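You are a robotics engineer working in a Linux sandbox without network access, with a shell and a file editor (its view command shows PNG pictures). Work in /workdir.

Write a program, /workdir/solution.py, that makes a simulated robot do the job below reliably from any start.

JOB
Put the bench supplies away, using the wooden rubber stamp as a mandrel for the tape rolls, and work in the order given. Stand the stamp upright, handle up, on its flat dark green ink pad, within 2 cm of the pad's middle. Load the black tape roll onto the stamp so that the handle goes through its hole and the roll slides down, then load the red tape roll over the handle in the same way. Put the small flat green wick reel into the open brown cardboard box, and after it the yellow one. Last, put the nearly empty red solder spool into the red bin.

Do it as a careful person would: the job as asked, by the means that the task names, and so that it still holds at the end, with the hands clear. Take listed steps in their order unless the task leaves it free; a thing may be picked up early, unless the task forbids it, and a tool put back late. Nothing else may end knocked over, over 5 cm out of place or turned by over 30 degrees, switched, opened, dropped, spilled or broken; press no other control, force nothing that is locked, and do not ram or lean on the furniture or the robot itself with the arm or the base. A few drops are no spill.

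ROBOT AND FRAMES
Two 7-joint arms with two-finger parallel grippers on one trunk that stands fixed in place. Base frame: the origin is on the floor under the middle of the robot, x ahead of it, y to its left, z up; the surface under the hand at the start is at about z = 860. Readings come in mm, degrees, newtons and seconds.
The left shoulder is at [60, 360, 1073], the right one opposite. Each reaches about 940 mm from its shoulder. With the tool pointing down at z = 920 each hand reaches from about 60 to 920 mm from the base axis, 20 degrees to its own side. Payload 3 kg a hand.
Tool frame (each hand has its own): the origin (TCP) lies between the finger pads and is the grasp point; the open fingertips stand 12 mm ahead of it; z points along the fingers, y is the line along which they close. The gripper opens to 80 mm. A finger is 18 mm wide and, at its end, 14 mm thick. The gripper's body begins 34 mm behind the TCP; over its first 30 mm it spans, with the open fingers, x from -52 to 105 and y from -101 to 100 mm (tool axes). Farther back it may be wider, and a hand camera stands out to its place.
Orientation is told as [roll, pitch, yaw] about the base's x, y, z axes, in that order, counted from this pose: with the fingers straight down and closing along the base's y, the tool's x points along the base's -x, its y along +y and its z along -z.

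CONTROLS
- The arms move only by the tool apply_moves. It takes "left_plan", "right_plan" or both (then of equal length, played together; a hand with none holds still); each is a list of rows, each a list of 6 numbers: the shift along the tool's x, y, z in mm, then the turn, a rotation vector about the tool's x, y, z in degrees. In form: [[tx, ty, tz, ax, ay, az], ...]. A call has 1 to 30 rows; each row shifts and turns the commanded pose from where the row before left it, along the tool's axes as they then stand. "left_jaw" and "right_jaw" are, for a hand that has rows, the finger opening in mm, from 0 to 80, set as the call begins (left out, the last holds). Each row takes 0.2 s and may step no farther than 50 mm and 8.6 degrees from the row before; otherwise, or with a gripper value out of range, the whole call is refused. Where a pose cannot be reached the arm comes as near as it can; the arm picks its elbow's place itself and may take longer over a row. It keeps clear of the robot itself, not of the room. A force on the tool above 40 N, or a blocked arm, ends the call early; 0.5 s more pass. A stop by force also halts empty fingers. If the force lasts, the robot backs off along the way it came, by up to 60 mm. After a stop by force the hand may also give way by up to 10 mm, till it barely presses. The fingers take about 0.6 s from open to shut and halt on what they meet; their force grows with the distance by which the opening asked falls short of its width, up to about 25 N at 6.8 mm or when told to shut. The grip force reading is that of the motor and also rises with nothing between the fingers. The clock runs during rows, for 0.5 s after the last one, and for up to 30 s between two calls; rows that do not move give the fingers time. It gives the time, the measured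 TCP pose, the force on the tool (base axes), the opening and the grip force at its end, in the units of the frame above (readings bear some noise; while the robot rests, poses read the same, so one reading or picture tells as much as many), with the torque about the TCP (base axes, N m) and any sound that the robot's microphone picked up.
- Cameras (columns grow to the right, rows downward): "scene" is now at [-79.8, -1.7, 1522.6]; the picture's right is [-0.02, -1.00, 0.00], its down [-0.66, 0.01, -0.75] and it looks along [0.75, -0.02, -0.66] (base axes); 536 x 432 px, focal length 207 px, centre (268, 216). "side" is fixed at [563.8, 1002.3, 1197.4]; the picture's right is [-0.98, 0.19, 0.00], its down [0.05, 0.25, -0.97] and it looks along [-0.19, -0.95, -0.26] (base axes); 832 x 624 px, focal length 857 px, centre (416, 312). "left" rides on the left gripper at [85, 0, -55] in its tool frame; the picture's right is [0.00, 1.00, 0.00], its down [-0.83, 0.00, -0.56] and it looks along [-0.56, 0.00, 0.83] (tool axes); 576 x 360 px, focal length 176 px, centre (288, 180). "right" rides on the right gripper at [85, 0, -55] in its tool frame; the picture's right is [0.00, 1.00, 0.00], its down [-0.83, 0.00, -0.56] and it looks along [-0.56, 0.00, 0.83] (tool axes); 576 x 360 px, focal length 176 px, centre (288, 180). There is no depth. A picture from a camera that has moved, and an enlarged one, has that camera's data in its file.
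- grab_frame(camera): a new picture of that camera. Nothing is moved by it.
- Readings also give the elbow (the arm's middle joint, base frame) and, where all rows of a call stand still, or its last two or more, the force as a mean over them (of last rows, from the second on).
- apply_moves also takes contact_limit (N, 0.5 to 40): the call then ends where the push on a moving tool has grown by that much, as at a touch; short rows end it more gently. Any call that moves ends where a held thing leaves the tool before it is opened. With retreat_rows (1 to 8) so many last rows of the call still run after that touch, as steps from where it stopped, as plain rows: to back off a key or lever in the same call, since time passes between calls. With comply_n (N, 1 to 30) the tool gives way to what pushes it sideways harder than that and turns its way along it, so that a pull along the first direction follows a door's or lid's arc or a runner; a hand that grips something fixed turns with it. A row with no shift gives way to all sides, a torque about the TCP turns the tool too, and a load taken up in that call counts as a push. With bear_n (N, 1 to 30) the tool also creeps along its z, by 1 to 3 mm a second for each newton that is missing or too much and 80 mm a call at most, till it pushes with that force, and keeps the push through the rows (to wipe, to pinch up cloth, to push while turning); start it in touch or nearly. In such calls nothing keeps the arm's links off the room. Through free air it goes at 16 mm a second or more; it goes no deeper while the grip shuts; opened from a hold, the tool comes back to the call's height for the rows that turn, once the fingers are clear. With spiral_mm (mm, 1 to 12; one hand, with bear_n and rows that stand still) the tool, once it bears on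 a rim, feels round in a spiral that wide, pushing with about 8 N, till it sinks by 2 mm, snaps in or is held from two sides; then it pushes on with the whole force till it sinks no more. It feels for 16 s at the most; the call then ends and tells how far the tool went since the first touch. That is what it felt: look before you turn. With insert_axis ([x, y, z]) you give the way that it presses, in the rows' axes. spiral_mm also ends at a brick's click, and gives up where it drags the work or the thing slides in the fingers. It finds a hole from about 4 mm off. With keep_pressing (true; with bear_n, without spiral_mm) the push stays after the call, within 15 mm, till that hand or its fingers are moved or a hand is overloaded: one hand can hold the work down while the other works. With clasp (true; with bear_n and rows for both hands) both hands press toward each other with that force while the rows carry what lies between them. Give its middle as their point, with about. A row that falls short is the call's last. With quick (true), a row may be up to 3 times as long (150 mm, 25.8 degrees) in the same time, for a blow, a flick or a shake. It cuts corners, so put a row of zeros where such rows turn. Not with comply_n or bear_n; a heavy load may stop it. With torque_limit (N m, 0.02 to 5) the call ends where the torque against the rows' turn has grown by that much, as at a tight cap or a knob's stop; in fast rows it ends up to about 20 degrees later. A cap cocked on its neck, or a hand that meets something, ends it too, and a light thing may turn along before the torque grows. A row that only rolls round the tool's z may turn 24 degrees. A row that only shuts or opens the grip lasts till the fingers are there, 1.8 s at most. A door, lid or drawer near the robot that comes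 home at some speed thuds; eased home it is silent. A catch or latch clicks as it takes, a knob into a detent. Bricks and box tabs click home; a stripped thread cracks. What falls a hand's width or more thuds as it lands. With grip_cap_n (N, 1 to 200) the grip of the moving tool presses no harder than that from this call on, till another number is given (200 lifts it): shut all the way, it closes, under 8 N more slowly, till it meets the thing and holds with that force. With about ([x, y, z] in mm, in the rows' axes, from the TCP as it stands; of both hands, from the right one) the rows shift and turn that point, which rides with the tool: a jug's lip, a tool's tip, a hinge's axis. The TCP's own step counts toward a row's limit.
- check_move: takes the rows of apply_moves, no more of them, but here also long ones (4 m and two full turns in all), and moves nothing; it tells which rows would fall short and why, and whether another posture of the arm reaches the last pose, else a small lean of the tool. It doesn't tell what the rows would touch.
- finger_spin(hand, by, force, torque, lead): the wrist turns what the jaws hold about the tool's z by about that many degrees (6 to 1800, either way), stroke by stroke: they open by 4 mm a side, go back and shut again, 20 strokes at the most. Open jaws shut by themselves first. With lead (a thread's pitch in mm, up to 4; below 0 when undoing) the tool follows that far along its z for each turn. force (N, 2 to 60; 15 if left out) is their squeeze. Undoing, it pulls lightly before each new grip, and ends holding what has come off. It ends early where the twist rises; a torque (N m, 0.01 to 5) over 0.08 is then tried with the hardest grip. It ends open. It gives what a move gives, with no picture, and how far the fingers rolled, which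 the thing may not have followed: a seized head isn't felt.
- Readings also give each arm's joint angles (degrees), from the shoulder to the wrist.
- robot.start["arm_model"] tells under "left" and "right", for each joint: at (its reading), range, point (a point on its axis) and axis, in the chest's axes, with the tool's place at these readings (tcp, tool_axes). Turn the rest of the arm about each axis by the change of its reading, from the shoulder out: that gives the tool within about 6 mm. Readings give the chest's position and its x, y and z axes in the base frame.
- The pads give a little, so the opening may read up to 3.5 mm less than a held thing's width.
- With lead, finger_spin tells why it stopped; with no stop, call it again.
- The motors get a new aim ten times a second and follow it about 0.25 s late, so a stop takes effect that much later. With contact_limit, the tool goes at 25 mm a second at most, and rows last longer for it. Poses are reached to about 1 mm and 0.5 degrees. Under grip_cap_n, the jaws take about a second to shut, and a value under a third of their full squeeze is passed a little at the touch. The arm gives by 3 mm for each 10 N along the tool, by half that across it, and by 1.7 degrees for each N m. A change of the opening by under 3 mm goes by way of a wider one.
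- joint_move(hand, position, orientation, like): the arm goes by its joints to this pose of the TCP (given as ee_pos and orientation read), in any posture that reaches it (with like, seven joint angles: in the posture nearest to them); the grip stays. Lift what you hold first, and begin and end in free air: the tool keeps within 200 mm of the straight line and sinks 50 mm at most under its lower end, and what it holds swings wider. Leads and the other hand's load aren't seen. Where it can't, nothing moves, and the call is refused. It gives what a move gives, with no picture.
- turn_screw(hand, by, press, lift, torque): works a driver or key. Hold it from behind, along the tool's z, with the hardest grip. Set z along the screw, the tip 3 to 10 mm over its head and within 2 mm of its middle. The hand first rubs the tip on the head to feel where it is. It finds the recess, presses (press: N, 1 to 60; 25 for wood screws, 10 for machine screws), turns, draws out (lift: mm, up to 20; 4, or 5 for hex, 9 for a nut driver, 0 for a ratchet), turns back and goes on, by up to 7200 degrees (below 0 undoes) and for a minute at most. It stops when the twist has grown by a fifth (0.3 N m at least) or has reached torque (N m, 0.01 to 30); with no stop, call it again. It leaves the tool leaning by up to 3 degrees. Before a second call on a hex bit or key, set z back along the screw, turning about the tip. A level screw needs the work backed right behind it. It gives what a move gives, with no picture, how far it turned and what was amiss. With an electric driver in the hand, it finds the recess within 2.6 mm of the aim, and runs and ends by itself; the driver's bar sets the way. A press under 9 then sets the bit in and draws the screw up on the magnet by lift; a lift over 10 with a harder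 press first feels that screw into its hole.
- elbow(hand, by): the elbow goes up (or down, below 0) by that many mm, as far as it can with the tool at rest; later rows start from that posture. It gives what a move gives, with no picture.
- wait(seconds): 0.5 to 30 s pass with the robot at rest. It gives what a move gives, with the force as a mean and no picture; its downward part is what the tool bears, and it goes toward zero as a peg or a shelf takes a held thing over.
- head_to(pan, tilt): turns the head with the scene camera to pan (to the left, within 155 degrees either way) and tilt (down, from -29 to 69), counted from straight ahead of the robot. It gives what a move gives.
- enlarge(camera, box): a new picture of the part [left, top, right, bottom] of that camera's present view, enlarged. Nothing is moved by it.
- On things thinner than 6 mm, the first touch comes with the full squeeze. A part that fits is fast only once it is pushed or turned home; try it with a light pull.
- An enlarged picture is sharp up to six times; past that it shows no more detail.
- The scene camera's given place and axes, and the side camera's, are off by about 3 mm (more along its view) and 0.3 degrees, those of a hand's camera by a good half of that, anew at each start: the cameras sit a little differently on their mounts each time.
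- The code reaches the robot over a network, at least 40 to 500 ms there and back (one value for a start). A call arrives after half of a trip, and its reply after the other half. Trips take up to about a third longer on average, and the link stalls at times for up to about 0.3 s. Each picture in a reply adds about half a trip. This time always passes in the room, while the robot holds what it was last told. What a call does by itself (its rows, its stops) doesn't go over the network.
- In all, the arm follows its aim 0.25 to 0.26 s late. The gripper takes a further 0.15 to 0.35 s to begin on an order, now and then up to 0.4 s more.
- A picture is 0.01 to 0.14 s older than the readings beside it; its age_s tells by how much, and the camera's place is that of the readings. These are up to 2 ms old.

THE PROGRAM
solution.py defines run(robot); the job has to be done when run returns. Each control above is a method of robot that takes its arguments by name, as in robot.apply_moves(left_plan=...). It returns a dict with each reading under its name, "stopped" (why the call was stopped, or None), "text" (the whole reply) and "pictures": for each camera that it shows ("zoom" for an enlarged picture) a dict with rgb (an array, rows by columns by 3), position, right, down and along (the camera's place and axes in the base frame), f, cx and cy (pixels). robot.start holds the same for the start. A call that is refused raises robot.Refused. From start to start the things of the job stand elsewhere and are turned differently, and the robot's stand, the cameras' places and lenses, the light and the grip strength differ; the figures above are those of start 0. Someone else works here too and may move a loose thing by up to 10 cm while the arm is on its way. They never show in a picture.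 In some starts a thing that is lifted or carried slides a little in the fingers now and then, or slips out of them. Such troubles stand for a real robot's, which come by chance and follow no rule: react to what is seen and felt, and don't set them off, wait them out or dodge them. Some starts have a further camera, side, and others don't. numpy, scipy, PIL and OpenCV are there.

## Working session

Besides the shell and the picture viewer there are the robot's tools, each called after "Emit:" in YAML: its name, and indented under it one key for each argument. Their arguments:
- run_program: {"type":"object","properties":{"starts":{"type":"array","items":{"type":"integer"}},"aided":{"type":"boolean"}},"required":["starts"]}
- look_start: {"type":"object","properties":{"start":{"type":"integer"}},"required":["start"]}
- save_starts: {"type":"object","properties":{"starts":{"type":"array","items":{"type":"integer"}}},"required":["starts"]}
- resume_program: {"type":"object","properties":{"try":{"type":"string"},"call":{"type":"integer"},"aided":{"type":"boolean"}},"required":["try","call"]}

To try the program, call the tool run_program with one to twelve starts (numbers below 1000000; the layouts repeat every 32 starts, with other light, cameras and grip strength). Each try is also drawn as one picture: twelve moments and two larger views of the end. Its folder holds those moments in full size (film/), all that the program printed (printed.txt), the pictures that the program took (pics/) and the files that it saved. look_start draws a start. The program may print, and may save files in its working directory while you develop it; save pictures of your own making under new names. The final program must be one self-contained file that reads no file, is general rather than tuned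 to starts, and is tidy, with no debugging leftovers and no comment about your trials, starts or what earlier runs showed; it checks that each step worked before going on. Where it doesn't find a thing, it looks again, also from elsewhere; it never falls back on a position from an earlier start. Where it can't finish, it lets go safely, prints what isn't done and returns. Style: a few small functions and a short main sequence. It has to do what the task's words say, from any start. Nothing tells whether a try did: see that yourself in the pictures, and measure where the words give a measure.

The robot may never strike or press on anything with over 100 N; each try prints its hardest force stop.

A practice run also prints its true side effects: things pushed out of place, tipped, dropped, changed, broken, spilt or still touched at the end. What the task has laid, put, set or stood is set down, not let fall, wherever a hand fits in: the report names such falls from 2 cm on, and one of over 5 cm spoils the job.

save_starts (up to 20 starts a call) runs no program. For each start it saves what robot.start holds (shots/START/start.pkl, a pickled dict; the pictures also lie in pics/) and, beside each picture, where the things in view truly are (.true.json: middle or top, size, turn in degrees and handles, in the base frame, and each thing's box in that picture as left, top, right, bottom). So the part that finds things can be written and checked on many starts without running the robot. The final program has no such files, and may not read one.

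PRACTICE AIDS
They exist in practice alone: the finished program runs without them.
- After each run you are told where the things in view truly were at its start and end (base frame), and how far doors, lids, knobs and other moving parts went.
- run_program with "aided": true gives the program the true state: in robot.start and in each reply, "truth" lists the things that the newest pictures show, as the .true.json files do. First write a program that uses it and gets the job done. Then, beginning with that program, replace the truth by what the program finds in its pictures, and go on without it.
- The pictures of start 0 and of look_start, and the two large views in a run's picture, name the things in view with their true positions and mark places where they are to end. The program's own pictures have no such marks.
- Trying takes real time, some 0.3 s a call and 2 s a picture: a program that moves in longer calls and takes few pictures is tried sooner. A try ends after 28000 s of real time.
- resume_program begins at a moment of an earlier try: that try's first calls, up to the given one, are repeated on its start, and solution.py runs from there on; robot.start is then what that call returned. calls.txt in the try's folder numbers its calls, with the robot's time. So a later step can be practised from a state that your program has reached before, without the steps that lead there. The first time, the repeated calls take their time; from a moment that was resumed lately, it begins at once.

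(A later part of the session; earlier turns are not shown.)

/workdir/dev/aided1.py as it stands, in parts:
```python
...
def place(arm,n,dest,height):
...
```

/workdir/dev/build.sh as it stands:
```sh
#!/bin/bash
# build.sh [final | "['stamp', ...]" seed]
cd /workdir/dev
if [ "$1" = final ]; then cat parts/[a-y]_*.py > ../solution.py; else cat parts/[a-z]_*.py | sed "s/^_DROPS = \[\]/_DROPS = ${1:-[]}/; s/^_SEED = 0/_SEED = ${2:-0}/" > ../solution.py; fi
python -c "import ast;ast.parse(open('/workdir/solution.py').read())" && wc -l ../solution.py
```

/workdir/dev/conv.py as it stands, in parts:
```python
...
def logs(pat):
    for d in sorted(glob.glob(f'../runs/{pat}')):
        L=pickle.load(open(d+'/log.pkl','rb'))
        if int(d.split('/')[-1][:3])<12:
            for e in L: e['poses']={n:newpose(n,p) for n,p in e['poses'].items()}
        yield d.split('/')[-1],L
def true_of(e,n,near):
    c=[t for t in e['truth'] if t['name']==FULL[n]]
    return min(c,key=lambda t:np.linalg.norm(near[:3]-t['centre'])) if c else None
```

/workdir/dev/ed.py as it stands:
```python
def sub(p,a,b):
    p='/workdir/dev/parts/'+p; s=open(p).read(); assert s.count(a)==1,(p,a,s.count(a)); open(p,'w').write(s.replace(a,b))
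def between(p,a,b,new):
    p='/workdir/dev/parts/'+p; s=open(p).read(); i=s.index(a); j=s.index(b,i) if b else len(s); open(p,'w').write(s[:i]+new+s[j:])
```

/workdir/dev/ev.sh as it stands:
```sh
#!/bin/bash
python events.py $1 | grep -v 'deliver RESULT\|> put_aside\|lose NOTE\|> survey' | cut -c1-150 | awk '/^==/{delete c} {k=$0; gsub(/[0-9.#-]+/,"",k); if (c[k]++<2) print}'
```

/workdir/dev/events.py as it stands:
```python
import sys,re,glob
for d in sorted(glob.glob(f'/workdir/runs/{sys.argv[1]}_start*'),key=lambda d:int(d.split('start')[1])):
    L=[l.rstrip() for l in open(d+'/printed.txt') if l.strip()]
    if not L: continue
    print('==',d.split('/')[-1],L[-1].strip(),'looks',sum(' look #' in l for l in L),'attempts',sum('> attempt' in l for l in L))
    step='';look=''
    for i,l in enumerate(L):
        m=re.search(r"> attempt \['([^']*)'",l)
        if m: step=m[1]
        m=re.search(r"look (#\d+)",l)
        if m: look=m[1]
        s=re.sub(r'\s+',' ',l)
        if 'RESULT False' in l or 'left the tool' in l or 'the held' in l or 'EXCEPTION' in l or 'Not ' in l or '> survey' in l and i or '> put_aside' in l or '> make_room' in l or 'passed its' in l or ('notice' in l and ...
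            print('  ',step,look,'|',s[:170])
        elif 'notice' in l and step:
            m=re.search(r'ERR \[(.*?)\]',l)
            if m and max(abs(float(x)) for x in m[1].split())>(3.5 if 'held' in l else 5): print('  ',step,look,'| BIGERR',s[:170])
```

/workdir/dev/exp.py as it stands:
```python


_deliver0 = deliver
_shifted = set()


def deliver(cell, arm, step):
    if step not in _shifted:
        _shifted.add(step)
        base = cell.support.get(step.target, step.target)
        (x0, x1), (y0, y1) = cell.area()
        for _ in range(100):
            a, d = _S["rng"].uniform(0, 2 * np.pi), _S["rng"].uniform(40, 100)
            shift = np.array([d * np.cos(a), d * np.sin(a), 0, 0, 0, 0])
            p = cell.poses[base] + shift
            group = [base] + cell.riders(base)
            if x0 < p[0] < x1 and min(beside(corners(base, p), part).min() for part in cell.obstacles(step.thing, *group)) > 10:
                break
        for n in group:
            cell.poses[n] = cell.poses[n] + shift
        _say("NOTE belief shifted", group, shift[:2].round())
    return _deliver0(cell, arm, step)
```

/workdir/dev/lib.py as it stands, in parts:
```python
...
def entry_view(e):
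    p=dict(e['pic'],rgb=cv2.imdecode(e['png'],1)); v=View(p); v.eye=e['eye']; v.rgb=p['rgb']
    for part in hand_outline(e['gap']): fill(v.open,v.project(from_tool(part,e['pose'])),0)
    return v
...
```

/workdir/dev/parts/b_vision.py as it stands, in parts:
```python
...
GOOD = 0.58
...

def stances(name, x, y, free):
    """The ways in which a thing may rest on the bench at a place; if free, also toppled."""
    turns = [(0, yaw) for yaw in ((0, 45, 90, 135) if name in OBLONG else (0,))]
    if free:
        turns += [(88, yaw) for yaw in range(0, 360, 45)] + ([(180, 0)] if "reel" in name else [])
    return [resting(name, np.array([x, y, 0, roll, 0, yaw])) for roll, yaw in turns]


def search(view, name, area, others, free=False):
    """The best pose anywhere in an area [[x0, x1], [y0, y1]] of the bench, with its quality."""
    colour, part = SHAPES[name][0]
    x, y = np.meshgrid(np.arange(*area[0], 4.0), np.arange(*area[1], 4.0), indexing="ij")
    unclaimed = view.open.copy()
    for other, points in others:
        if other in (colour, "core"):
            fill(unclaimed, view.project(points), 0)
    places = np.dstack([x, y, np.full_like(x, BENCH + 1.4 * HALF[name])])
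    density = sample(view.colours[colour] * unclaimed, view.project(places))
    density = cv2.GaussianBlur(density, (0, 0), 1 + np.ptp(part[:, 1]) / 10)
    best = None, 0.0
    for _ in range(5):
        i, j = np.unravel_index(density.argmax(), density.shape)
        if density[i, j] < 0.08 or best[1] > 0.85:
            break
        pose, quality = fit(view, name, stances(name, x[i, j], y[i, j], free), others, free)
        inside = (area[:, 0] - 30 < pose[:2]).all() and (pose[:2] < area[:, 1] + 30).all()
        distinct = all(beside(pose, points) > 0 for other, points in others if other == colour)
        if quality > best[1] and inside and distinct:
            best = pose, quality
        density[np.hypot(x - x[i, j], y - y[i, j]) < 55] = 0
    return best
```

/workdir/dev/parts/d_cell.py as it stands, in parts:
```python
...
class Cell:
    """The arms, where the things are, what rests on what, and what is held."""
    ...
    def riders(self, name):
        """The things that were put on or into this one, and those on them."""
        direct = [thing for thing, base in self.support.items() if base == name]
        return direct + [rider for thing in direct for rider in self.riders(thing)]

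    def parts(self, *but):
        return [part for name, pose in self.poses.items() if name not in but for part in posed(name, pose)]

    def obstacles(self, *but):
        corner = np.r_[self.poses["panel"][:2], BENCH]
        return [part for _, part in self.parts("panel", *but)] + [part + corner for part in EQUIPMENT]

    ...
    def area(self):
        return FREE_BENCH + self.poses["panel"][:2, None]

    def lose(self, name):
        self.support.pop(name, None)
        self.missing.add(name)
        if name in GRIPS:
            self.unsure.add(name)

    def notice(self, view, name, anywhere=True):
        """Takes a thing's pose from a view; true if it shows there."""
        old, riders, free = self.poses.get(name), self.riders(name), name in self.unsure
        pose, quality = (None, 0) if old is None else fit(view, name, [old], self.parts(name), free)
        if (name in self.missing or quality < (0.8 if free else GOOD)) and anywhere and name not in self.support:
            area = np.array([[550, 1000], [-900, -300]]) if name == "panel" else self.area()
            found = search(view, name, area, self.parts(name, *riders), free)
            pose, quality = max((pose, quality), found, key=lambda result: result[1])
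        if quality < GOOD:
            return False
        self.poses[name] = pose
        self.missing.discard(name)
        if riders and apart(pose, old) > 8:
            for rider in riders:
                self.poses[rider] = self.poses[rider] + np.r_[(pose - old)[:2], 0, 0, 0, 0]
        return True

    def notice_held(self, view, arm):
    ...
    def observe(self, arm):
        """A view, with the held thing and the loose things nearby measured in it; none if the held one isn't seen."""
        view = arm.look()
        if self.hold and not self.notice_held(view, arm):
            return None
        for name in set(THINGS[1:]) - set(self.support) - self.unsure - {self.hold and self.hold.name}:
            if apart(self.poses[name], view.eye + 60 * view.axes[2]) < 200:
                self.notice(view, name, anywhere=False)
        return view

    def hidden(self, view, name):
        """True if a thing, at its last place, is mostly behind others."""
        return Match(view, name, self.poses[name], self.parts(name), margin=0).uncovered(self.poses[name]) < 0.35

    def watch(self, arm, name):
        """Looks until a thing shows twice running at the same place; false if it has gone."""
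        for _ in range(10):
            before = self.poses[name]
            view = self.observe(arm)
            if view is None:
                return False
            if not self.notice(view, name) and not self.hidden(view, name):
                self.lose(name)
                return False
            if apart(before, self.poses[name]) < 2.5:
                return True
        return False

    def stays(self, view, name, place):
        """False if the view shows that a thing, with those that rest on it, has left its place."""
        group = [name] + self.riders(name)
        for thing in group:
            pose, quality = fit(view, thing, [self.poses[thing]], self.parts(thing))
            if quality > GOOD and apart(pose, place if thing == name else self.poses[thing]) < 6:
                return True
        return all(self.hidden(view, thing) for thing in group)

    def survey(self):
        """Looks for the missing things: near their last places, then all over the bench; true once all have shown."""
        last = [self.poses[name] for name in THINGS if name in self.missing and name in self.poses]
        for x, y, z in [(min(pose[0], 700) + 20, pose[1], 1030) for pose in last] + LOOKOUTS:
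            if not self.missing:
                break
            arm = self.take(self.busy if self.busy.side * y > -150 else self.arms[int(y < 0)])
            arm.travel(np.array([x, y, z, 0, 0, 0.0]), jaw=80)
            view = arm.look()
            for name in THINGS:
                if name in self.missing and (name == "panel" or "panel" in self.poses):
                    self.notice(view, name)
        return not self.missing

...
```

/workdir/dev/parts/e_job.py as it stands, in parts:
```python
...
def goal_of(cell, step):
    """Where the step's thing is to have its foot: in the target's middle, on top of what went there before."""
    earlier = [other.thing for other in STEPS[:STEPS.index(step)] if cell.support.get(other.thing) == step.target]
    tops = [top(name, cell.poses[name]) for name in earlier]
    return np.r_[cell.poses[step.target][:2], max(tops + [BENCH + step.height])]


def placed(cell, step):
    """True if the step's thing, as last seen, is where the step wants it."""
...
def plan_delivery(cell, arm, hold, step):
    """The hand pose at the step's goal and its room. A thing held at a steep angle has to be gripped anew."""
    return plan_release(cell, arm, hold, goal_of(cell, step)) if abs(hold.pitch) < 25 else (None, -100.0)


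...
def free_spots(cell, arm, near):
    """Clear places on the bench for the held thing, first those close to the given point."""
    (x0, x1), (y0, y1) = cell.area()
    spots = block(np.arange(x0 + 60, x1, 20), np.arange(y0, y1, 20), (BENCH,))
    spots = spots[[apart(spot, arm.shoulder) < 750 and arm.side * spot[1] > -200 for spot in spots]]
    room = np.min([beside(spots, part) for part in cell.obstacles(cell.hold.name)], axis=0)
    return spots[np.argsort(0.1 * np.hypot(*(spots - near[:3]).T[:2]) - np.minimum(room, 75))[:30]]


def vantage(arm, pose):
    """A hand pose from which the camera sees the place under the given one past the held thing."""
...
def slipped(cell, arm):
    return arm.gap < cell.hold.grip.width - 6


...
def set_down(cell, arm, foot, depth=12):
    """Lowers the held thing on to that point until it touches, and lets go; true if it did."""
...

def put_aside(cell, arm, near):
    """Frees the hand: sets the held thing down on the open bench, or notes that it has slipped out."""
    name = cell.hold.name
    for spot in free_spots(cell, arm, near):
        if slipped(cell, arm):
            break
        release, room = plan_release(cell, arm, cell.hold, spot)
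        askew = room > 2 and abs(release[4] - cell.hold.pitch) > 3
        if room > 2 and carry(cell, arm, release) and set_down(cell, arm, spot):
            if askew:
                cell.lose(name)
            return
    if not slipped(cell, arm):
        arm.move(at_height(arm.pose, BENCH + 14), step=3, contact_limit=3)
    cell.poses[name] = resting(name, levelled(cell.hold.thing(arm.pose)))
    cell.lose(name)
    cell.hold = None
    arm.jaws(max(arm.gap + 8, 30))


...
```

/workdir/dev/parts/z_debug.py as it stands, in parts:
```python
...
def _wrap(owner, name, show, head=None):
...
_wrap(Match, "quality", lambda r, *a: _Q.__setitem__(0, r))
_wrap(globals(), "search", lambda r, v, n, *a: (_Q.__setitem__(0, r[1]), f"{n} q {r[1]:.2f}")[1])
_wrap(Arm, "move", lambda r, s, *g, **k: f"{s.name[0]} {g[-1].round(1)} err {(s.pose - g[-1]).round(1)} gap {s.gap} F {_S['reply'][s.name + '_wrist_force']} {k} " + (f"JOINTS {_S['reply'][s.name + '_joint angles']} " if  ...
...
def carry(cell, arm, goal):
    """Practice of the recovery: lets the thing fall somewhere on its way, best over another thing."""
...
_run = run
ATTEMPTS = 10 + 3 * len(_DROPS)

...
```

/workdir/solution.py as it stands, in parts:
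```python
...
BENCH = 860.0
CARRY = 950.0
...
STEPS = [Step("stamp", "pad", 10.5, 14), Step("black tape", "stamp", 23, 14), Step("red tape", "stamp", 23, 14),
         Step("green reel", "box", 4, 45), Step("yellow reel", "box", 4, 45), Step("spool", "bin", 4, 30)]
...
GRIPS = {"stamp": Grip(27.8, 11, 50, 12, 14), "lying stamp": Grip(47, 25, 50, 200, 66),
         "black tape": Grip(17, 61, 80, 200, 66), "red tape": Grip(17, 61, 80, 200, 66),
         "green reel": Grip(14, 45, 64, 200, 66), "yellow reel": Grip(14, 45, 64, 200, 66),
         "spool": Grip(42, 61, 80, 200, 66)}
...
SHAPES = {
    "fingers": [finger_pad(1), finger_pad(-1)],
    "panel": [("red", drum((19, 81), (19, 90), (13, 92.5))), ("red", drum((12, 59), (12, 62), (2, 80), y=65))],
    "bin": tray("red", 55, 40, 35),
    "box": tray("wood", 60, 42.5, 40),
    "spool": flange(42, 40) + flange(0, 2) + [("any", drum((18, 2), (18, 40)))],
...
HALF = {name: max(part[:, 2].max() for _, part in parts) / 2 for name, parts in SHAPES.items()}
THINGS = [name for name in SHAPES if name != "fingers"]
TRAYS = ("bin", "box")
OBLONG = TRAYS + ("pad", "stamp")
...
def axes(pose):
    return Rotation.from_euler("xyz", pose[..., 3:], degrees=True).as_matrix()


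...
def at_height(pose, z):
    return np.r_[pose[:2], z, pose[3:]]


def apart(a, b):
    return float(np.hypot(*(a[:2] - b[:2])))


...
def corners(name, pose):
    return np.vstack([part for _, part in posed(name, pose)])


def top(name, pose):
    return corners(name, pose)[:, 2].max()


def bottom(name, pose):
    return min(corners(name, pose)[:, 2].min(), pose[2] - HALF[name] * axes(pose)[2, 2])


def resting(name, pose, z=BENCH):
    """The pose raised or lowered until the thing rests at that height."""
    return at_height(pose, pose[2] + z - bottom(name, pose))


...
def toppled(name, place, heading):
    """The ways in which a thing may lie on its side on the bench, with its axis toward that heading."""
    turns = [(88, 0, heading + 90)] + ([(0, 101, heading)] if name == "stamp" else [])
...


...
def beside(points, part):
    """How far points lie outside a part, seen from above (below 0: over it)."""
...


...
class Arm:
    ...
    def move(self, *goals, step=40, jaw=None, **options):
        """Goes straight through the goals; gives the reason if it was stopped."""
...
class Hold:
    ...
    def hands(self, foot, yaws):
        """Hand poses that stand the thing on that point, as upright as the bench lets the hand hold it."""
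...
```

Emit:
run_program:
  starts: [97,100,107,110]
  aided: true

```text
start 97: the program ran to its end; ended at 436 s after 217 calls; force stops 0; side effects: none; picture: runs/022_start97/film.png
truly, at the start (base frame, mm): rubber stamp middle [698.0, -29.0, 890.0], turned -63.0 degrees; ink pad middle [676.0, 78.0, 865.0], turned -119.0 degrees; insulating tape middle [581.0, 230.0, 869.0], turned 132.0 degrees; insulating tape middle [695.0, 265.0, 869.0], turned -86.0 degrees; desoldering wick reel middle [598.0, -35.0, 864.0], turned -4.0 degrees; shipping box middle [657.0, -161.0, 880.0], turned -145.0 degrees; desoldering wick reel middle [497.0, -82.0, 864.0], turned 31.0 degrees; nearly empty solder spool middle [476.0, -257.0, 881.0], turned -149.0 degrees; reject bin middle [561.0, -464.0, 877.0], turned -160.0 degrees; hold-down bar middle [808.0, 141.0, 944.0], slid to -0.1 (shut 0.0, open 14.0); belt switch middle [775.0, -395.0, 924.0], turned to 50.0 degrees (shut 0.0, open 100.0); stopper switch middle [775.0, -450.0, 924.0], turned to 0.0 degrees (shut 0.0, open 90.0); solar panel middle [872.0, 143.0, 918.0], turned -90.0 degrees; clamp switch middle [775.0, -505.0, 924.0], turned to 0.0 degrees (shut 0.0, open 90.0); soldering pallet middle [872.0, 143.0, 914.0], turned -90.0 degrees; reset button middle [775.0, -560.0, 917.0], slid to -0.0 (shut 0.0, open 4.0)
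truly, at the end (base frame, mm): rubber stamp middle [676.0, 78.0, 900.0], turned -61.0 degrees; ink pad middle [676.0, 78.0, 865.0], turned -119.0 degrees; insulating tape middle [676.0, 78.0, 893.0], turned 134.0 degrees; insulating tape middle [675.0, 77.0, 912.0], turned -162.0 degrees; desoldering wick reel middle [656.0, -159.0, 868.0], turned -25.0 degrees; shipping box middle [657.0, -161.0, 880.0], turned -145.0 degrees; desoldering wick reel middle [659.0, -161.0, 877.0], turned 24.0 degrees; nearly empty solder spool middle [476.0, -257.0, 881.0], turned -149.0 degrees; reject bin middle [561.0, -464.0, 877.0], turned -160.0 degrees; clamp switch middle [775.0, -505.0, 924.0], turned to 0.0 degrees (shut 0.0, open 90.0); stopper switch middle [775.0, -450.0, 924.0], turned to 0.0 degrees (shut 0.0, open 90.0); belt switch middle [775.0, -395.0, 924.0], turned to 50.0 degrees (shut 0.0, open 100.0); reset button middle [775.0, -560.0, 917.0], slid to -0.0 (shut 0.0, open 4.0); main switch middle [775.0, -615.0, 923.0], turned to 90.0 degrees (shut 0.0, open 90.0)
truly, parts that move: hold-down bar slides from 0 (shut) to 14 (open) mm: -0.1 at the start, -0.1 to -0.1 on the way, -0.1 at the end; belt switch turns from 0 (shut) to 100 (open) degrees: 50 at the start, 50 to 50 on the way, 50 at the end; stopper switch turns from 0 (shut) to 90 (open) degrees: 0 at the start, 0 to 0 on the way, 0 at the end; clamp switch turns from 0 (shut) to 90 (open) degrees: 0 at the start, 0 to 0 on the way, 0 at the end; reset button slides from 0 (shut) to 4 (open) mm: -0 at the start, -0 to -0 on the way, -0 at the end; main switch turns from 0 (shut) to 90 (open) degrees: 90 at the start, 90 to 90 on the way, 90 at the end; emergency stop button slides from 0 (shut)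 to 8 (open) mm: 0 at the start, 0 to 0 on the way, 0 at the end; dross drawer slides from 0 (shut) to 42 (open) mm: 0 at the start, 0 to 0 on the way, 0 at the end

start 100: the program ran to its end; ended at 409 s after 190 calls; force stops 0; side effects: none; picture: runs/022_start100/film.png
truly, at the start (base frame, mm): rubber stamp middle [541.0, 24.0, 890.0], turned 147.0 degrees; ink pad middle [692.0, -16.0, 865.0], turned 69.0 degrees; insulating tape middle [605.0, 299.0, 869.0], turned 86.0 degrees; insulating tape middle [588.0, 408.0, 869.0], turned -46.0 degrees; desoldering wick reel middle [613.0, 108.0, 864.0], turned -32.0 degrees; shipping box middle [726.0, -148.0, 880.0], turned -2.0 degrees; desoldering wick reel middle [606.0, -3.0, 864.0], turned 164.0 degrees; nearly empty solder spool middle [541.0, -321.0, 881.0], turned 70.0 degrees; reject bin middle [711.0, -317.0, 877.0], turned 105.0 degrees; hold-down bar middle [858.0, 191.0, 944.0], slid to -0.1 (shut 0.0, open 14.0)
truly, at the end (base frame, mm): rubber stamp middle [692.0, -17.0, 900.0], turned 136.0 degrees; ink pad middle [692.0, -16.0, 865.0], turned 69.0 degrees; insulating tape middle [691.0, -18.0, 893.0], turned 13.0 degrees; insulating tape middle [759.0, -21.0, 869.0], turned -41.0 degrees; desoldering wick reel middle [613.0, 108.0, 864.0], turned -32.0 degrees; shipping box middle [726.0, -148.0, 880.0], turned -2.0 degrees; desoldering wick reel middle [606.0, -3.0, 864.0], turned 164.0 degrees; nearly empty solder spool middle [541.0, -321.0, 881.0], turned 70.0 degrees; reject bin middle [711.0, -317.0, 877.0], turned 105.0 degrees
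truly, parts that move: hold-down bar slides from 0 (shut) to 14 (open) mm: -0.1 at the start, -0.1 to -0.1 on the way, -0.1 at the end; stopper switch turns from 0 (shut) to 90 (open) degrees: 0 at the start, 0 to 0 on the way, 0 at the end; belt switch turns from 0 (shut) to 100 (open) degrees: 50 at the start, 50 to 50 on the way, 50 at the end; clamp switch turns from 0 (shut) to 90 (open) degrees: 0 at the start, 0 to 0 on the way, 0 at the end; reset button slides from 0 (shut) to 4 (open) mm: -0 at the start, -0 to -0 on the way, -0 at the end; main switch turns from 0 (shut) to 90 (open) degrees: 90 at the start, 90 to 90 on the way, 90 at the end; dross drawer slides from 0 (shut) to 42 (open) mm: 0 at the start, 0 to 0 on the way, 0 at the end; rear brass brush turns from 0 (shut) to 360 (open) degrees: 0 at the start, 0 to 0 on the way, 0 at the end

start 107: the program ran to its end; ended at 316 s after 153 calls; force stops 0; side effects: stamp tipped; picture: runs/022_start107/film.png
truly, at the start (base frame, mm): rubber stamp middle [476.0, 27.0, 890.0], turned 119.0 degrees; ink pad middle [661.0, 121.0, 865.0], turned 154.0 degrees; insulating tape middle [640.0, 260.0, 869.0], turned -110.0 degrees; insulating tape middle [477.0, 147.0, 869.0], turned 91.0 degrees; desoldering wick reel middle [694.0, 15.0, 864.0], turned 21.0 degrees; shipping box middle [644.0, -225.0, 880.0], turned -50.0 degrees; desoldering wick reel middle [557.0, -51.0, 864.0], turned -96.0 degrees; nearly empty solder spool middle [603.0, -366.0, 881.0], turned 96.0 degrees; reject bin middle [530.0, -469.0, 877.0], turned 89.0 degrees; hold-down bar middle [808.0, 191.0, 944.0], slid to -0.1 (shut 0.0, open 14.0); solar panel middle [872.0, 193.0, 918.0], turned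 -90.0 degrees; soldering pallet middle [872.0, 193.0, 914.0], turned -90.0 degrees; belt switch middle [775.0, -345.0, 924.0], turned to 50.0 degrees (shut 0.0, open 100.0); stopper switch middle [775.0, -400.0, 924.0], turned to 0.0 degrees (shut 0.0, open 90.0); clamp switch middle [775.0, -455.0, 924.0], turned to 0.0 degrees (shut 0.0, open 90.0)
truly, at the end (base frame, mm): rubber stamp middle [671.0, 114.0, 881.0], turned 74.0 degrees; ink pad middle [662.0, 121.0, 865.0], turned 155.0 degrees; insulating tape middle [644.0, 224.0, 869.0], turned -81.0 degrees; insulating tape middle [546.0, 107.0, 869.0], turned 19.0 degrees; desoldering wick reel middle [694.0, 15.0, 864.0], turned 21.0 degrees; shipping box middle [644.0, -225.0, 880.0], turned -50.0 degrees; desoldering wick reel middle [557.0, -51.0, 864.0], turned -96.0 degrees; nearly empty solder spool middle [603.0, -366.0, 881.0], turned 96.0 degrees; reject bin middle [530.0, -469.0, 877.0], turned 89.0 degrees; clamp switch middle [775.0, -455.0, 924.0], turned to 0.0 degrees (shut 0.0, open 90.0); reset button middle [775.0, -510.0, 917.0], slid to -0.0 (shut 0.0, open 4.0); stopper switch middle [775.0, -400.0, 924.0], turned to 0.0 degrees (shut 0.0, open 90.0); main switch middle [775.0, -565.0, 923.0], turned to 90.0 degrees (shut 0.0, open 90.0); emergency stop button middle [775.0, -630.0, 939.0], slid to 0.0 (shut 0.0, open 8.0); belt switch middle [775.0, -345.0, 924.0], turned to 50.0 degrees (shut 0.0, open 100.0)
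truly, parts that move: hold-down bar slides from 0 (shut) to 14 (open) mm: -0.1 at the start, -0.1 to -0.1 on the way, -0.1 at the end; belt switch turns from 0 (shut) to 100 (open) degrees: 50 at the start, 50 to 50 on the way, 50 at the end; stopper switch turns from 0 (shut) to 90 (open) degrees: 0 at the start, 0 to 0 on the way, 0 at the end; clamp switch turns from 0 (shut) to 90 (open) degrees: 0 at the start, 0 to 0 on the way, 0 at the end; reset button slides from 0 (shut) to 4 (open) mm: -0 at the start, -0 to -0 on the way, -0 at the end; main switch turns from 0 (shut) to 90 (open) degrees: 90 at the start, 90 to 90 on the way, 90 at the end; emergency stop button slides from 0 (shut) to 8 (open) mm: 0 at the start, 0 to 0 on the way, 0 at the end; dross drawer slides from 0 (shut) to 42 (open) mm: 0 at the start, 0 to 0 on the way, 0 at the end

start 110: the program ran to its end; ended at 339 s after 203 calls; force stops 0; side effects: none; picture: runs/022_start110/film.png
truly, at the start (base frame, mm): rubber stamp middle [644.0, 26.0, 890.0], turned -64.0 degrees; ink pad middle [570.0, 58.0, 865.0], turned 148.0 degrees; insulating tape middle [609.0, 219.0, 869.0], turned 69.0 degrees; insulating tape middle [501.0, 409.0, 869.0], turned -108.0 degrees; desoldering wick reel middle [494.0, -129.0, 864.0], turned 47.0 degrees; shipping box middle [590.0, -379.0, 880.0], turned 50.0 degrees; desoldering wick reel middle [529.0, -245.0, 864.0], turned -166.0 degrees; nearly empty solder spool middle [450.0, -341.0, 881.0], turned 171.0 degrees; reject bin middle [430.0, -479.0, 877.0], turned -161.0 degrees; hold-down bar middle [758.0, 191.0, 944.0], slid to -0.1 (shut 0.0, open 14.0); solar panel middle [822.0, 193.0, 918.0], turned -90.0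 degrees; soldering pallet middle [822.0, 193.0, 914.0], turned -90.0 degrees; belt switch middle [725.0, -345.0, 924.0], turned to 50.0 degrees (shut 0.0, open 100.0); stopper switch middle [725.0, -400.0, 924.0], turned to 0.0 degrees (shut 0.0, open 90.0); clamp switch middle [725.0, -455.0, 924.0], turned to 0.0 degrees (shut 0.0, open 90.0); reset button middle [725.0, -510.0, 917.0], slid to -0.0 (shut 0.0, open 4.0)
truly, at the end (base frame, mm): rubber stamp middle [572.0, 58.0, 900.0], turned -67.0 degrees; ink pad middle [570.0, 58.0, 865.0], turned 148.0 degrees; insulating tape middle [661.0, 58.0, 869.0], turned 83.0 degrees; insulating tape middle [620.0, -63.0, 869.0], turned -100.0 degrees; desoldering wick reel middle [494.0, -129.0, 864.0], turned 47.0 degrees; shipping box middle [590.0, -379.0, 880.0], turned 50.0 degrees; desoldering wick reel middle [529.0, -245.0, 864.0], turned -166.0 degrees; nearly empty solder spool middle [450.0, -341.0, 881.0], turned 171.0 degrees; reject bin middle [430.0, -479.0, 877.0], turned -161.0 degrees; clamp switch middle [725.0, -455.0, 924.0], turned to 0.0 degrees (shut 0.0, open 90.0); reset button middle [725.0, -510.0, 917.0], slid to -0.0 (shut 0.0, open 4.0); stopper switch middle [725.0, -400.0, 924.0], turned to 0.0 degrees (shut 0.0, open 90.0); main switch middle [725.0, -565.0, 923.0], turned to 90.0 degrees (shut 0.0, open 90.0); emergency stop button middle [725.0, -630.0, 939.0], slid to 0.0 (shut 0.0, open 8.0); belt switch middle [725.0, -345.0, 924.0], turned to 50.0 degrees (shut 0.0, open 100.0)
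truly, parts that move: hold-down bar slides from 0 (shut) to 14 (open) mm: -0.1 at the start, -0.1 to -0.1 on the way, -0.1 at the end; belt switch turns from 0 (shut) to 100 (open) degrees: 50 at the start, 50 to 50 on the way, 50 at the end; stopper switch turns from 0 (shut) to 90 (open) degrees: 0 at the start, 0 to 0 on the way, 0 at the end; clamp switch turns from 0 (shut) to 90 (open) degrees: 0 at the start, 0 to 0 on the way, 0 at the end; reset button slides from 0 (shut) to 4 (open) mm: -0 at the start, -0 to -0 on the way, -0 at the end; main switch turns from 0 (shut) to 90 (open) degrees: 90 at the start, 90 to 90 on the way, 90 at the end; emergency stop button slides from 0 (shut) to 8 (open) mm: 0 at the start, 0 to 0 on the way, 0 at the end; dross drawer slides from 0 (shut) to 42 (open) mm: 0 at the start, 0 to 0 on the way, 0 at the end
```

```bash
cd /workdir/dev; ./ev.sh 022
```

```text
== 022_start97 436.1  END cpu 103 looks 64 attempts 10
   stamp #4 |  32.5 NOTE belief shifted ['pad'] [-58. 41.]
   black tape #12 |  67.2 NOTE belief shifted ['pad', 'stamp'] [-14. -39.]
   red tape #19 |  101.1 NOTE belief shifted ['pad', 'stamp', 'black tape'] [ 23. -44.]
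   red tape #20 |  105.9 notice stamp False q 0.00 [701. 34. 900.5 0. 0. 123.5] ERR [ 24. -44. 0.5] tilt 0/0
   red tape #20 |  116.3 set_down RESULT False []
   red tape #21 | BIGERR  129.4 notice stamp True q 0.73 [681.1 82.5 890. 0. -0. 121.8] ERR [ 4.1 4.5 -10. ] tilt 0/0
   stamp #22 | BIGERR  147.6 notice stamp True q 0.81 [685.1 82.1 890. 0. 0. 142.6] ERR [ 8.1 4.1 -10. ] tilt 0/0
   stamp #24 |  147.6 pick RESULT False ['stamp']
   stamp #24 |  147.6 > make_room ['stamp']
   black tape #35 | BIGERR  246.3 notice (aside) pad ERR [ 7.2 -2.3 0.2] tilt 0/0
   green reel #48 |  335.5 NOTE belief shifted ['box'] [-1. 72.]
   green reel #49 |  339.2 notice box False q 0.00 [658.6 -93. 880. 0. 0. 35.6] ERR [ 1.6 68. 0. ] tilt 0/0
   yellow reel #59 |  409.6 NOTE belief shifted ['box', 'green reel'] [-38. 70.]
   yellow reel #63 | Not done: spool to bin
== 022_start100 409.2  END cpu 183 looks 62 attempts 10
   stamp #4 |  22.2 NOTE belief shifted ['pad'] [-44. -60.]
   black tape #13 |  59.8 NOTE belief shifted ['pad', 'stamp'] [43. 39.]
   black tape #14 |  65.6 notice stamp False q 0.88 [736.1 24.8 900.5 0. 0. 137.8] ERR [44.1 39.8 0.5] tilt 0/0
   black tape #15 | BIGERR  84.7 notice stamp True q 0.90 [695.3 -17.1 890. 0. -0. 135.1] ERR [ 3.3 -2.1 -10. ] tilt 0/0
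   stamp #16 | BIGERR  90.1 notice (aside) pad ERR [-11.1 -2.6 0.2] tilt 0/0
   red tape #30 |  151.2 NOTE belief shifted ['pad', 'stamp', 'black tape'] [67. -4.]
   red tape #34 |  177.7 notice stamp False q 0.00 [759.4 -20.1 900.5 0. 0. 152.4] ERR [67.4 -3.1 0.5] tilt 0/0
   red tape #35 |  179.5 stays stamp RESULT False q 0.00
   red tape #36 |  181.2 notice stamp False q 0.00 [759.4 -20.1 900.5 0. 0. 152.4] ERR [67.4 -3.1 0.5] tilt 0/0
   red tape #37 |  183.0 stays stamp RESULT False q 0.00
   red tape #42 |  206.7 notice red tape False q 0.00 [759.6 -20.6 879.4 -0. 0. 5.5] ERR [ 0.6 0.4 10.4] tilt 0/0
   red tape #43 |  208.5 notice red tape False q 0.39 [759.6 -20.6 879.4 -0. 0. 5.5] ERR [ 0.6 0.4 10.4] tilt 0/0
   red tape #44 | BIGERR  218.2 notice red tape True q 0.69 [ 742. -40.8 891.3 2.9 -5.5 -159.5] ERR [-17. -19.8 22.3] tilt 6/0
   red tape #45 | BIGERR  236.1 notice red tape True q 0.61 [ 750.9 -28.1 885. 2.8 -17.7 -175.1] ERR [-8.1 -7.1 16. ] tilt 18/0
   red tape #46 | BIGERR  236.1 notice red tape True q 0.61 [ 750.5 -28.1 885.3 3.7 -16.6 -149.9] ERR [-8.5 -7.1 16.3] tilt 17/0
   red tape #47 |  251.5 notice red tape False q 0.55 [ 750.5 -28.1 885.3 3.7 -16.6 -149.9] ERR [-8.5 -7.1 16.3] tilt 17/0
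   red tape #47 |  251.5 pick RESULT False ['red tape']
   red tape #48 | BIGERR  261.2 notice red tape True q 0.36 [762.5 -20.9 875.6 41.9 -7.9 -78.3] ERR [3.5 0.1 6.6] tilt 42/0
   red tape #49 | BIGERR  273.9 notice red tape True q 0.65 [758.2 -22.6 879.3 24.3 14.1 91.3] ERR [-0.8 -1.6 10.3] tilt 28/0
   red tape #50 |  299.7 unwind NOTE right [ 430. -480. 1170. -0. 0. 0.] [6.9, -33.2, -19.9, 134.1, -11.2, 77.8, -7.8] None
   red tape #51 |  304.2 notice red tape False q 0.35 [757.2 -21.3 875.9 30.3 21.9 49. ] ERR [-1.8 -0.3 6.9] tilt 37/0
   red tape #51 |  304.2 pick RESULT False ['red tape']
   red tape #56 |  350.4 notice red tape False q 0.54 [750.7 -28.4 885.4 3.6 16.5 51.3] ERR [-8.3 -7.4 16.4] tilt 17/0
   red tape #57 |  358.8 notice red tape False q 0.40 [750.7 -28.4 885.4 3.6 16.5 51.3] ERR [-8.3 -7.4 16.4] tilt 17/0
   red tape #61 | Not done: red tape to stamp
   red tape #61 | Not done: green reel to box
   red tape #61 | Not done: yellow reel to box
   red tape #61 | Not done: spool to bin
== 022_start107 315.8  END cpu 88 looks 49 attempts 10
   stamp #4 |  33.4 NOTE belief shifted ['pad'] [-28. -74.]
   black tape #14 |  73.0 NOTE belief shifted ['pad', 'stamp'] [-12. 54.]
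   red tape #21 |  108.2 NOTE belief shifted ['pad', 'stamp', 'black tape'] [-35. -88.]
   red tape #22 |  112.9 notice stamp False q 0.00 [626.7 34.6 900.5 0. 0. 121.3] ERR [-35.3 -87.4 0.5] tilt 0/0
   red tape #22 |  121.8 set_down RESULT False []
   red tape #22 |  128.6 set_down RESULT False []
   red tape #23 | BIGERR  142.1 notice stamp True q 0.79 [649.8 118.7 912.7 39.6 -13.8 -47.1] ERR [-14.2 1.7 18.7] tilt 42/55
   stamp #24 | BIGERR  147.8 notice stamp True q 0.78 [662.1 119.8 904.4 48.7 -8.8 -45.7] ERR [-1.9 2.8 10.4] tilt 49/55
   stamp #25 | BIGERR  147.8 notice stamp True q 0.75 [646.4 125.3 905.5 39.7 -2.5 -57.4] ERR [-17.6 8.3 11.5] tilt 40/55
   stamp #27 |  147.8 pick RESULT False ['stamp']
   stamp #27 |  147.8 > make_room ['stamp']
   stamp #29 | BIGERR  178.8 notice stamp True q 0.85 [648.4 122.9 890. 0. 0. -90.1] ERR [-15.6 5.9 -4. ] tilt 0/55
   stamp #30 | BIGERR  178.8 notice stamp True q 0.91 [646.1 124.7 890. 0. -0. -81.6] ERR [-17.9 7.7 -4. ] tilt 0/55
   stamp #31 |  178.8 pick RESULT False ['stamp']
   stamp #31 |  178.8 > make_room ['stamp']
   stamp #36 |  233.5 move l [647. 228.7 948.7 -0.1 -0.1 30.6] err [-0.7 -0.2 0. -0.1 -0.1 -0.1] gap 0.0 F [0.2, 1.2, -0.3] {'step': 10} STOP stopped 
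   stamp #36 |  233.5 set_down RESULT False []
   stamp #37 | BIGERR  238.2 notice stamp True q 0.92 [ 674. 107.5 871.9 88. -0. -104.2] ERR [ 4. -4.5 -9.1] tilt 88/84
   stamp #40 | BIGERR  256.9 notice stamp True q 0.88 [ 667. 113.4 871.9 88. 0. -106.1] ERR [-3. 1.4 -9.1] tilt 88/84
   stamp #41 | BIGERR  266.5 notice stamp True q 0.91 [ 668.2 113.5 871.9 88. -0. -106.3] ERR [-1.8 0.5 -9.1] tilt 88/84
   stamp #44 | BIGERR  280.8 notice stamp True q 0.88 [ 667.5 114.1 871.9 88. 0. -107. ] ERR [-2.5 1.1 -9.1] tilt 88/84
   stamp #48 | Not done: stamp to pad
   stamp #48 | Not done: black tape to stamp
   stamp #48 | Not done: red tape to stamp
   stamp #48 | Not done: green reel to box
   stamp #48 | Not done: yellow reel to box
   stamp #48 | Not done: spool to bin
== 022_start110 339.4  END cpu 86 looks 60 attempts 10
   stamp #5 |  27.2 NOTE belief shifted ['pad'] [-42. 46.]
   black tape #13 |  55.0 NOTE belief shifted ['pad', 'stamp'] [ 41. -16.]
   black tape #14 |  59.1 notice stamp False q 0.43 [612.9 41.1 900.5 0. 0. 120.2] ERR [ 42.9 -16.9 0.5] tilt 0/0
   black tape #14 |  68.5 set_down RESULT False []
   black tape #14 |  77.8 set_down RESULT False []
   red tape #29 |  166.7 NOTE belief shifted ['pad', 'stamp', 'black tape'] [-36. -52.]
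   red tape #29 |  168.9 move l [501. 409.7 962.5 0. -0.1 1.6] err [-0.1 -0.1 -1.4 0.1 -0.4 -0.1] gap 0.0 F [-0.4, 0.0, -0.6] {'step': 15} STOP stoppe
   red tape #34 |  189.7 notice stamp False q 0.00 [530.2 7.4 900.5 0. 0. 121.9] ERR [-35.8 -51.6 0.5] tilt 0/0
   red tape #35 | BIGERR  206.6 notice stamp True q 0.77 [574.4 64.9 890. 0. -0. 136.6] ERR [ 8.4 5.9 -10. ] tilt 0/0
   stamp #37 |  217.3 pick RESULT False ['stamp']
   stamp #37 |  217.3 > make_room ['stamp']
   stamp #42 | BIGERR  259.6 notice stamp True q 0.92 [570.8 59.2 890. 0. -0. 119.5] ERR [ 4.8 0.2 -10. ] tilt 0/0
   stamp #43 | BIGERR  265.1 notice stamp True q 0.91 [572.8 61.4 890. 0. -0. 119.5] ERR [ 6.8 2.4 -10. ] tilt 0/0
   stamp #45 |  274.4 pick RESULT False ['stamp']
   stamp #59 | Not done: black tape to stamp
   stamp #59 | Not done: red tape to stamp
   stamp #59 | Not done: green reel to box
   stamp #59 | Not done: yellow reel to box
   stamp #59 | Not done: spool to bin
```

```bash
cd /workdir/dev; python - <<'E'
from ed import *
between('b_vision.py','def stances(name, x, y, free):','    colour, part = SHAPES[name][0]','''def stances(name, place, free):
    """The ways in which a thing may rest at a place; if free, also toppled."""
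    turns = [(0, 0, yaw) for yaw in ((0, 45, 90, 135) if name in OBLONG else (0,))]
    if free:
        turns += [(88, 0, yaw) for yaw in range(0, 360, 45)] + ([(180, 0, 0)] if "reel" in name else [])
    return [resting(name, np.r_[place, turn], place[2]) for turn in turns]


def search(view, name, area, others, free=False, floor=BENCH):
    """The best pose on that floor anywhere in an area [[x0, x1], [y0, y1]], with its quality."""
''')
sub('b_vision.py','np.full_like(x, BENCH + 1.4 * HALF[name])','np.full_like(x, floor + 1.4 * HALF[name])')
sub('b_vision.py','stances(name, x[i, j], y[i, j], free)','stances(name, [x[i, j], y[i, j], floor], free)')
between('d_cell.py','    def lose(self, name):','    def notice(self','''    def lose(self, name):
        """Marks a thing as to be looked for, with the tapes on it."""
        for thing in [name] + ([] if name in TRAYS else self.riders(name)):
            self.support.pop(thing, None)
            self.missing.add(thing)
            if thing in GRIPS:
                self.unsure.add(thing)

    def shift(self, names, by):
        for name in names:
            self.poses[name] = self.poses[name] + np.r_[by[:2], 0, 0, 0, 0]

''')
sub('d_cell.py','''        if riders and apart(pose, old) > 8:
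            for rider in riders:
                self.poses[rider] = self.poses[rider] + np.r_[(pose - old)[:2], 0, 0, 0, 0]
        return True
''','''        if name in TRAYS and riders and apart(pose, old) > 8:
            self.shift(riders, pose - old)
        return True

    def notice_stack(self, view, name):
        """Like notice, for a thing that stands on another: if they were moved together, the top one shows where."""
        before, stack = dict(self.poses), [self.support[name], name] + self.riders(name)
        if self.notice(view, name) and apart(self.poses[name], before[name]) < 8:
            return True
        self.poses, last = dict(before), stack[-1]
        pose, quality = search(view, last, self.area(), self.parts(*stack), floor=bottom(last, before[last]))
        if quality > GOOD:
            self.shift(stack, pose - before[last])
            if self.notice(view, name) and (self.hidden(view, stack[0]) or self.notice(view, stack[0], anywhere=False)):
                return True
        self.poses = before
        return False
''')
sub('d_cell.py','''        for name in set(THINGS[1:]) - set(self.support) - self.unsure - {self.hold and self.hold.name}:
            if apart(self.poses[name], view.eye + 60 * view.axes[2]) < 200:
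                self.notice(view, name, anywhere=False)
''','''        taken = {"panel", self.hold and self.hold.name, self.support.get("stamp"), *self.support, *self.unsure}
        for name in THINGS:
            if name not in taken and apart(self.poses[name], view.eye + 60 * view.axes[2]) < 200:
                self.notice(view, name, anywhere=False)
''')
between('d_cell.py','    def watch(self, arm, name):','    def stays(self','''    def watch(self, arm, name):
        """Looks until a thing shows twice running at the same place; false if it has gone."""
        notice = self.notice_stack if name in self.support else self.notice
        for _ in range(10):
            before = self.poses[name]
            view = self.observe(arm)
            if view is None:
                return False
            if not notice(view, name) and (self.hold or not self.hidden(view, name)):
                self.missing.add(name)
                return False
            if apart(before, self.poses[name]) < 2.5:
                return True
        return False

''')
sub('d_cell.py','''        last = [self.poses[name] for name in THINGS if name in self.missing and name in self.poses]
''','''        for name in self.missing & set(self.poses):
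            self.lose(name)
        last = [self.poses[name] for name in THINGS if name in self.missing and name in self.poses]
''')
sub('e_job.py','''    room = np.min([beside(spots, part) for part in cell.obstacles(cell.hold.name)], axis=0)
''','''    room = np.min([beside(spots, part) for part in cell.obstacles(cell.hold.name)] +
                  [beside(spots, corners(name, cell.poses[name])) - 100 for name in cell.missing], axis=0)
''')
between('e_job.py','def deliver(cell, arm, step):','def put_aside','''def sight(cell, arm, step):
    """Carries the held thing to where the camera sees the target close by, looking for it from higher up if need be."""
    for _ in range(4):
        expected, lift = cell.poses[step.target], 100 * (step.target in cell.missing)
        release, room = plan_delivery(cell, arm, cell.hold, step)
        height = max(CARRY, top(step.target, expected) + 32) + lift
        if room < 1 or slipped(cell, arm) or not carry(cell, arm, at_height(vantage(arm, release), height)):
            return False
        if cell.watch(arm, step.target) and apart(expected, cell.poses[step.target]) < 20 and not lift:
            return True
    return False


def deliver(cell, arm, step):
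    """Brings the held thing over its target, as that is now seen, and sets it down; true if it did."""
    if placed(cell, step) and abs(cell.hold.pitch) < 25:
        goal = cell.hold.hands(goal_of(cell, step), [arm.pose[5]])[0]
        arm.move(at_height(arm.pose, max(arm.pose[2], goal[2]) + 4), step=4)
        return set_down(cell, arm, goal_of(cell, step))
    for tries_left in reversed(range(4)):
        if not sight(cell, arm, step):
            return False
        if step.target == "stamp" and not placed(cell, STEPS[0]):
            cell.lose("stamp")
            return False
        target, foot = cell.poses[step.target], goal_of(cell, step)
        release, room = plan_delivery(cell, arm, cell.hold, step)
        if room < 1 or not carry(cell, arm, at_height(release, arm.pose[2])):
            return False
        view = cell.observe(arm)
        ready = view is not None and (cell.stays(view, step.target, target) or not tries_left)
        if ready and set_down(cell, arm, foot, depth=foot[2] - BENCH - step.height + 12):
            return True
    return False


''')
sub('z_debug.py','_wrap(globals(), "search", lambda r, v, n, *a:','_wrap(Cell, "notice_stack", lambda r, s, v, n: f"{n} RESULT {r}")\n_wrap(globals(), "search", lambda r, v, n, *a, **k:')
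E
./build.sh; cat exp.py >> ../solution.py; awk 'length>120{print FILENAME": "FNR": "length}' parts/[a-y]*.py
cat > t3.py <<'E'
from conv import *
for run,i in (('022_start97',20),('022_start100',14),('022_start100',34),('022_start107',22),('022_start110',14),('022_start110',34)):
    e=dict(logs(run))[run][i]
    c=Cell.__new__(Cell); c.poses=dict(e['poses']); c.support=dict(e['support']); c.unsure=set(e['unsure']); c.missing=set(e['missing'])
    t=true_of(e,e['held'],e['pose']); c.poses[e['held']]=np.r_[t['centre'],0,0,0.]
    ok=c.notice_stack(entry_view(e),'stamp'); t=true_of(e,'stamp',c.poses['stamp'])
    print(run,i,ok,t and (c.poses['stamp'][:3]-t['centre']).round(1),apart(c.poses['stamp'],c.poses['pad']))
E
python t3.py
```

```text
1120 ../solution.py
022_start97 20 True [0.2 1.6 0.5] 1.1724303937707503
022_start100 14 True [-0.5 -0.8  0.5] 2.022486189049776
022_start100 34 True [-0.6  0.5  0.5] 2.844035043404451
022_start107 22 True [-0.7  0.6  0.5] 2.4312502137238567
022_start110 14 True [-0.  -0.1  0.5] 0.7824111514215857
022_start110 34 False [-35.8 -51.6   0.5] 4.424120596351654
```

```bash
cd /workdir/dev; sed -i 's/^ATTEMPTS = 10 + 3/ATTEMPTS = 14 + 3/' parts/z_debug.py; ./build.sh; cat exp.py >> ../solution.py
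```

```text
1120 ../solution.py
```

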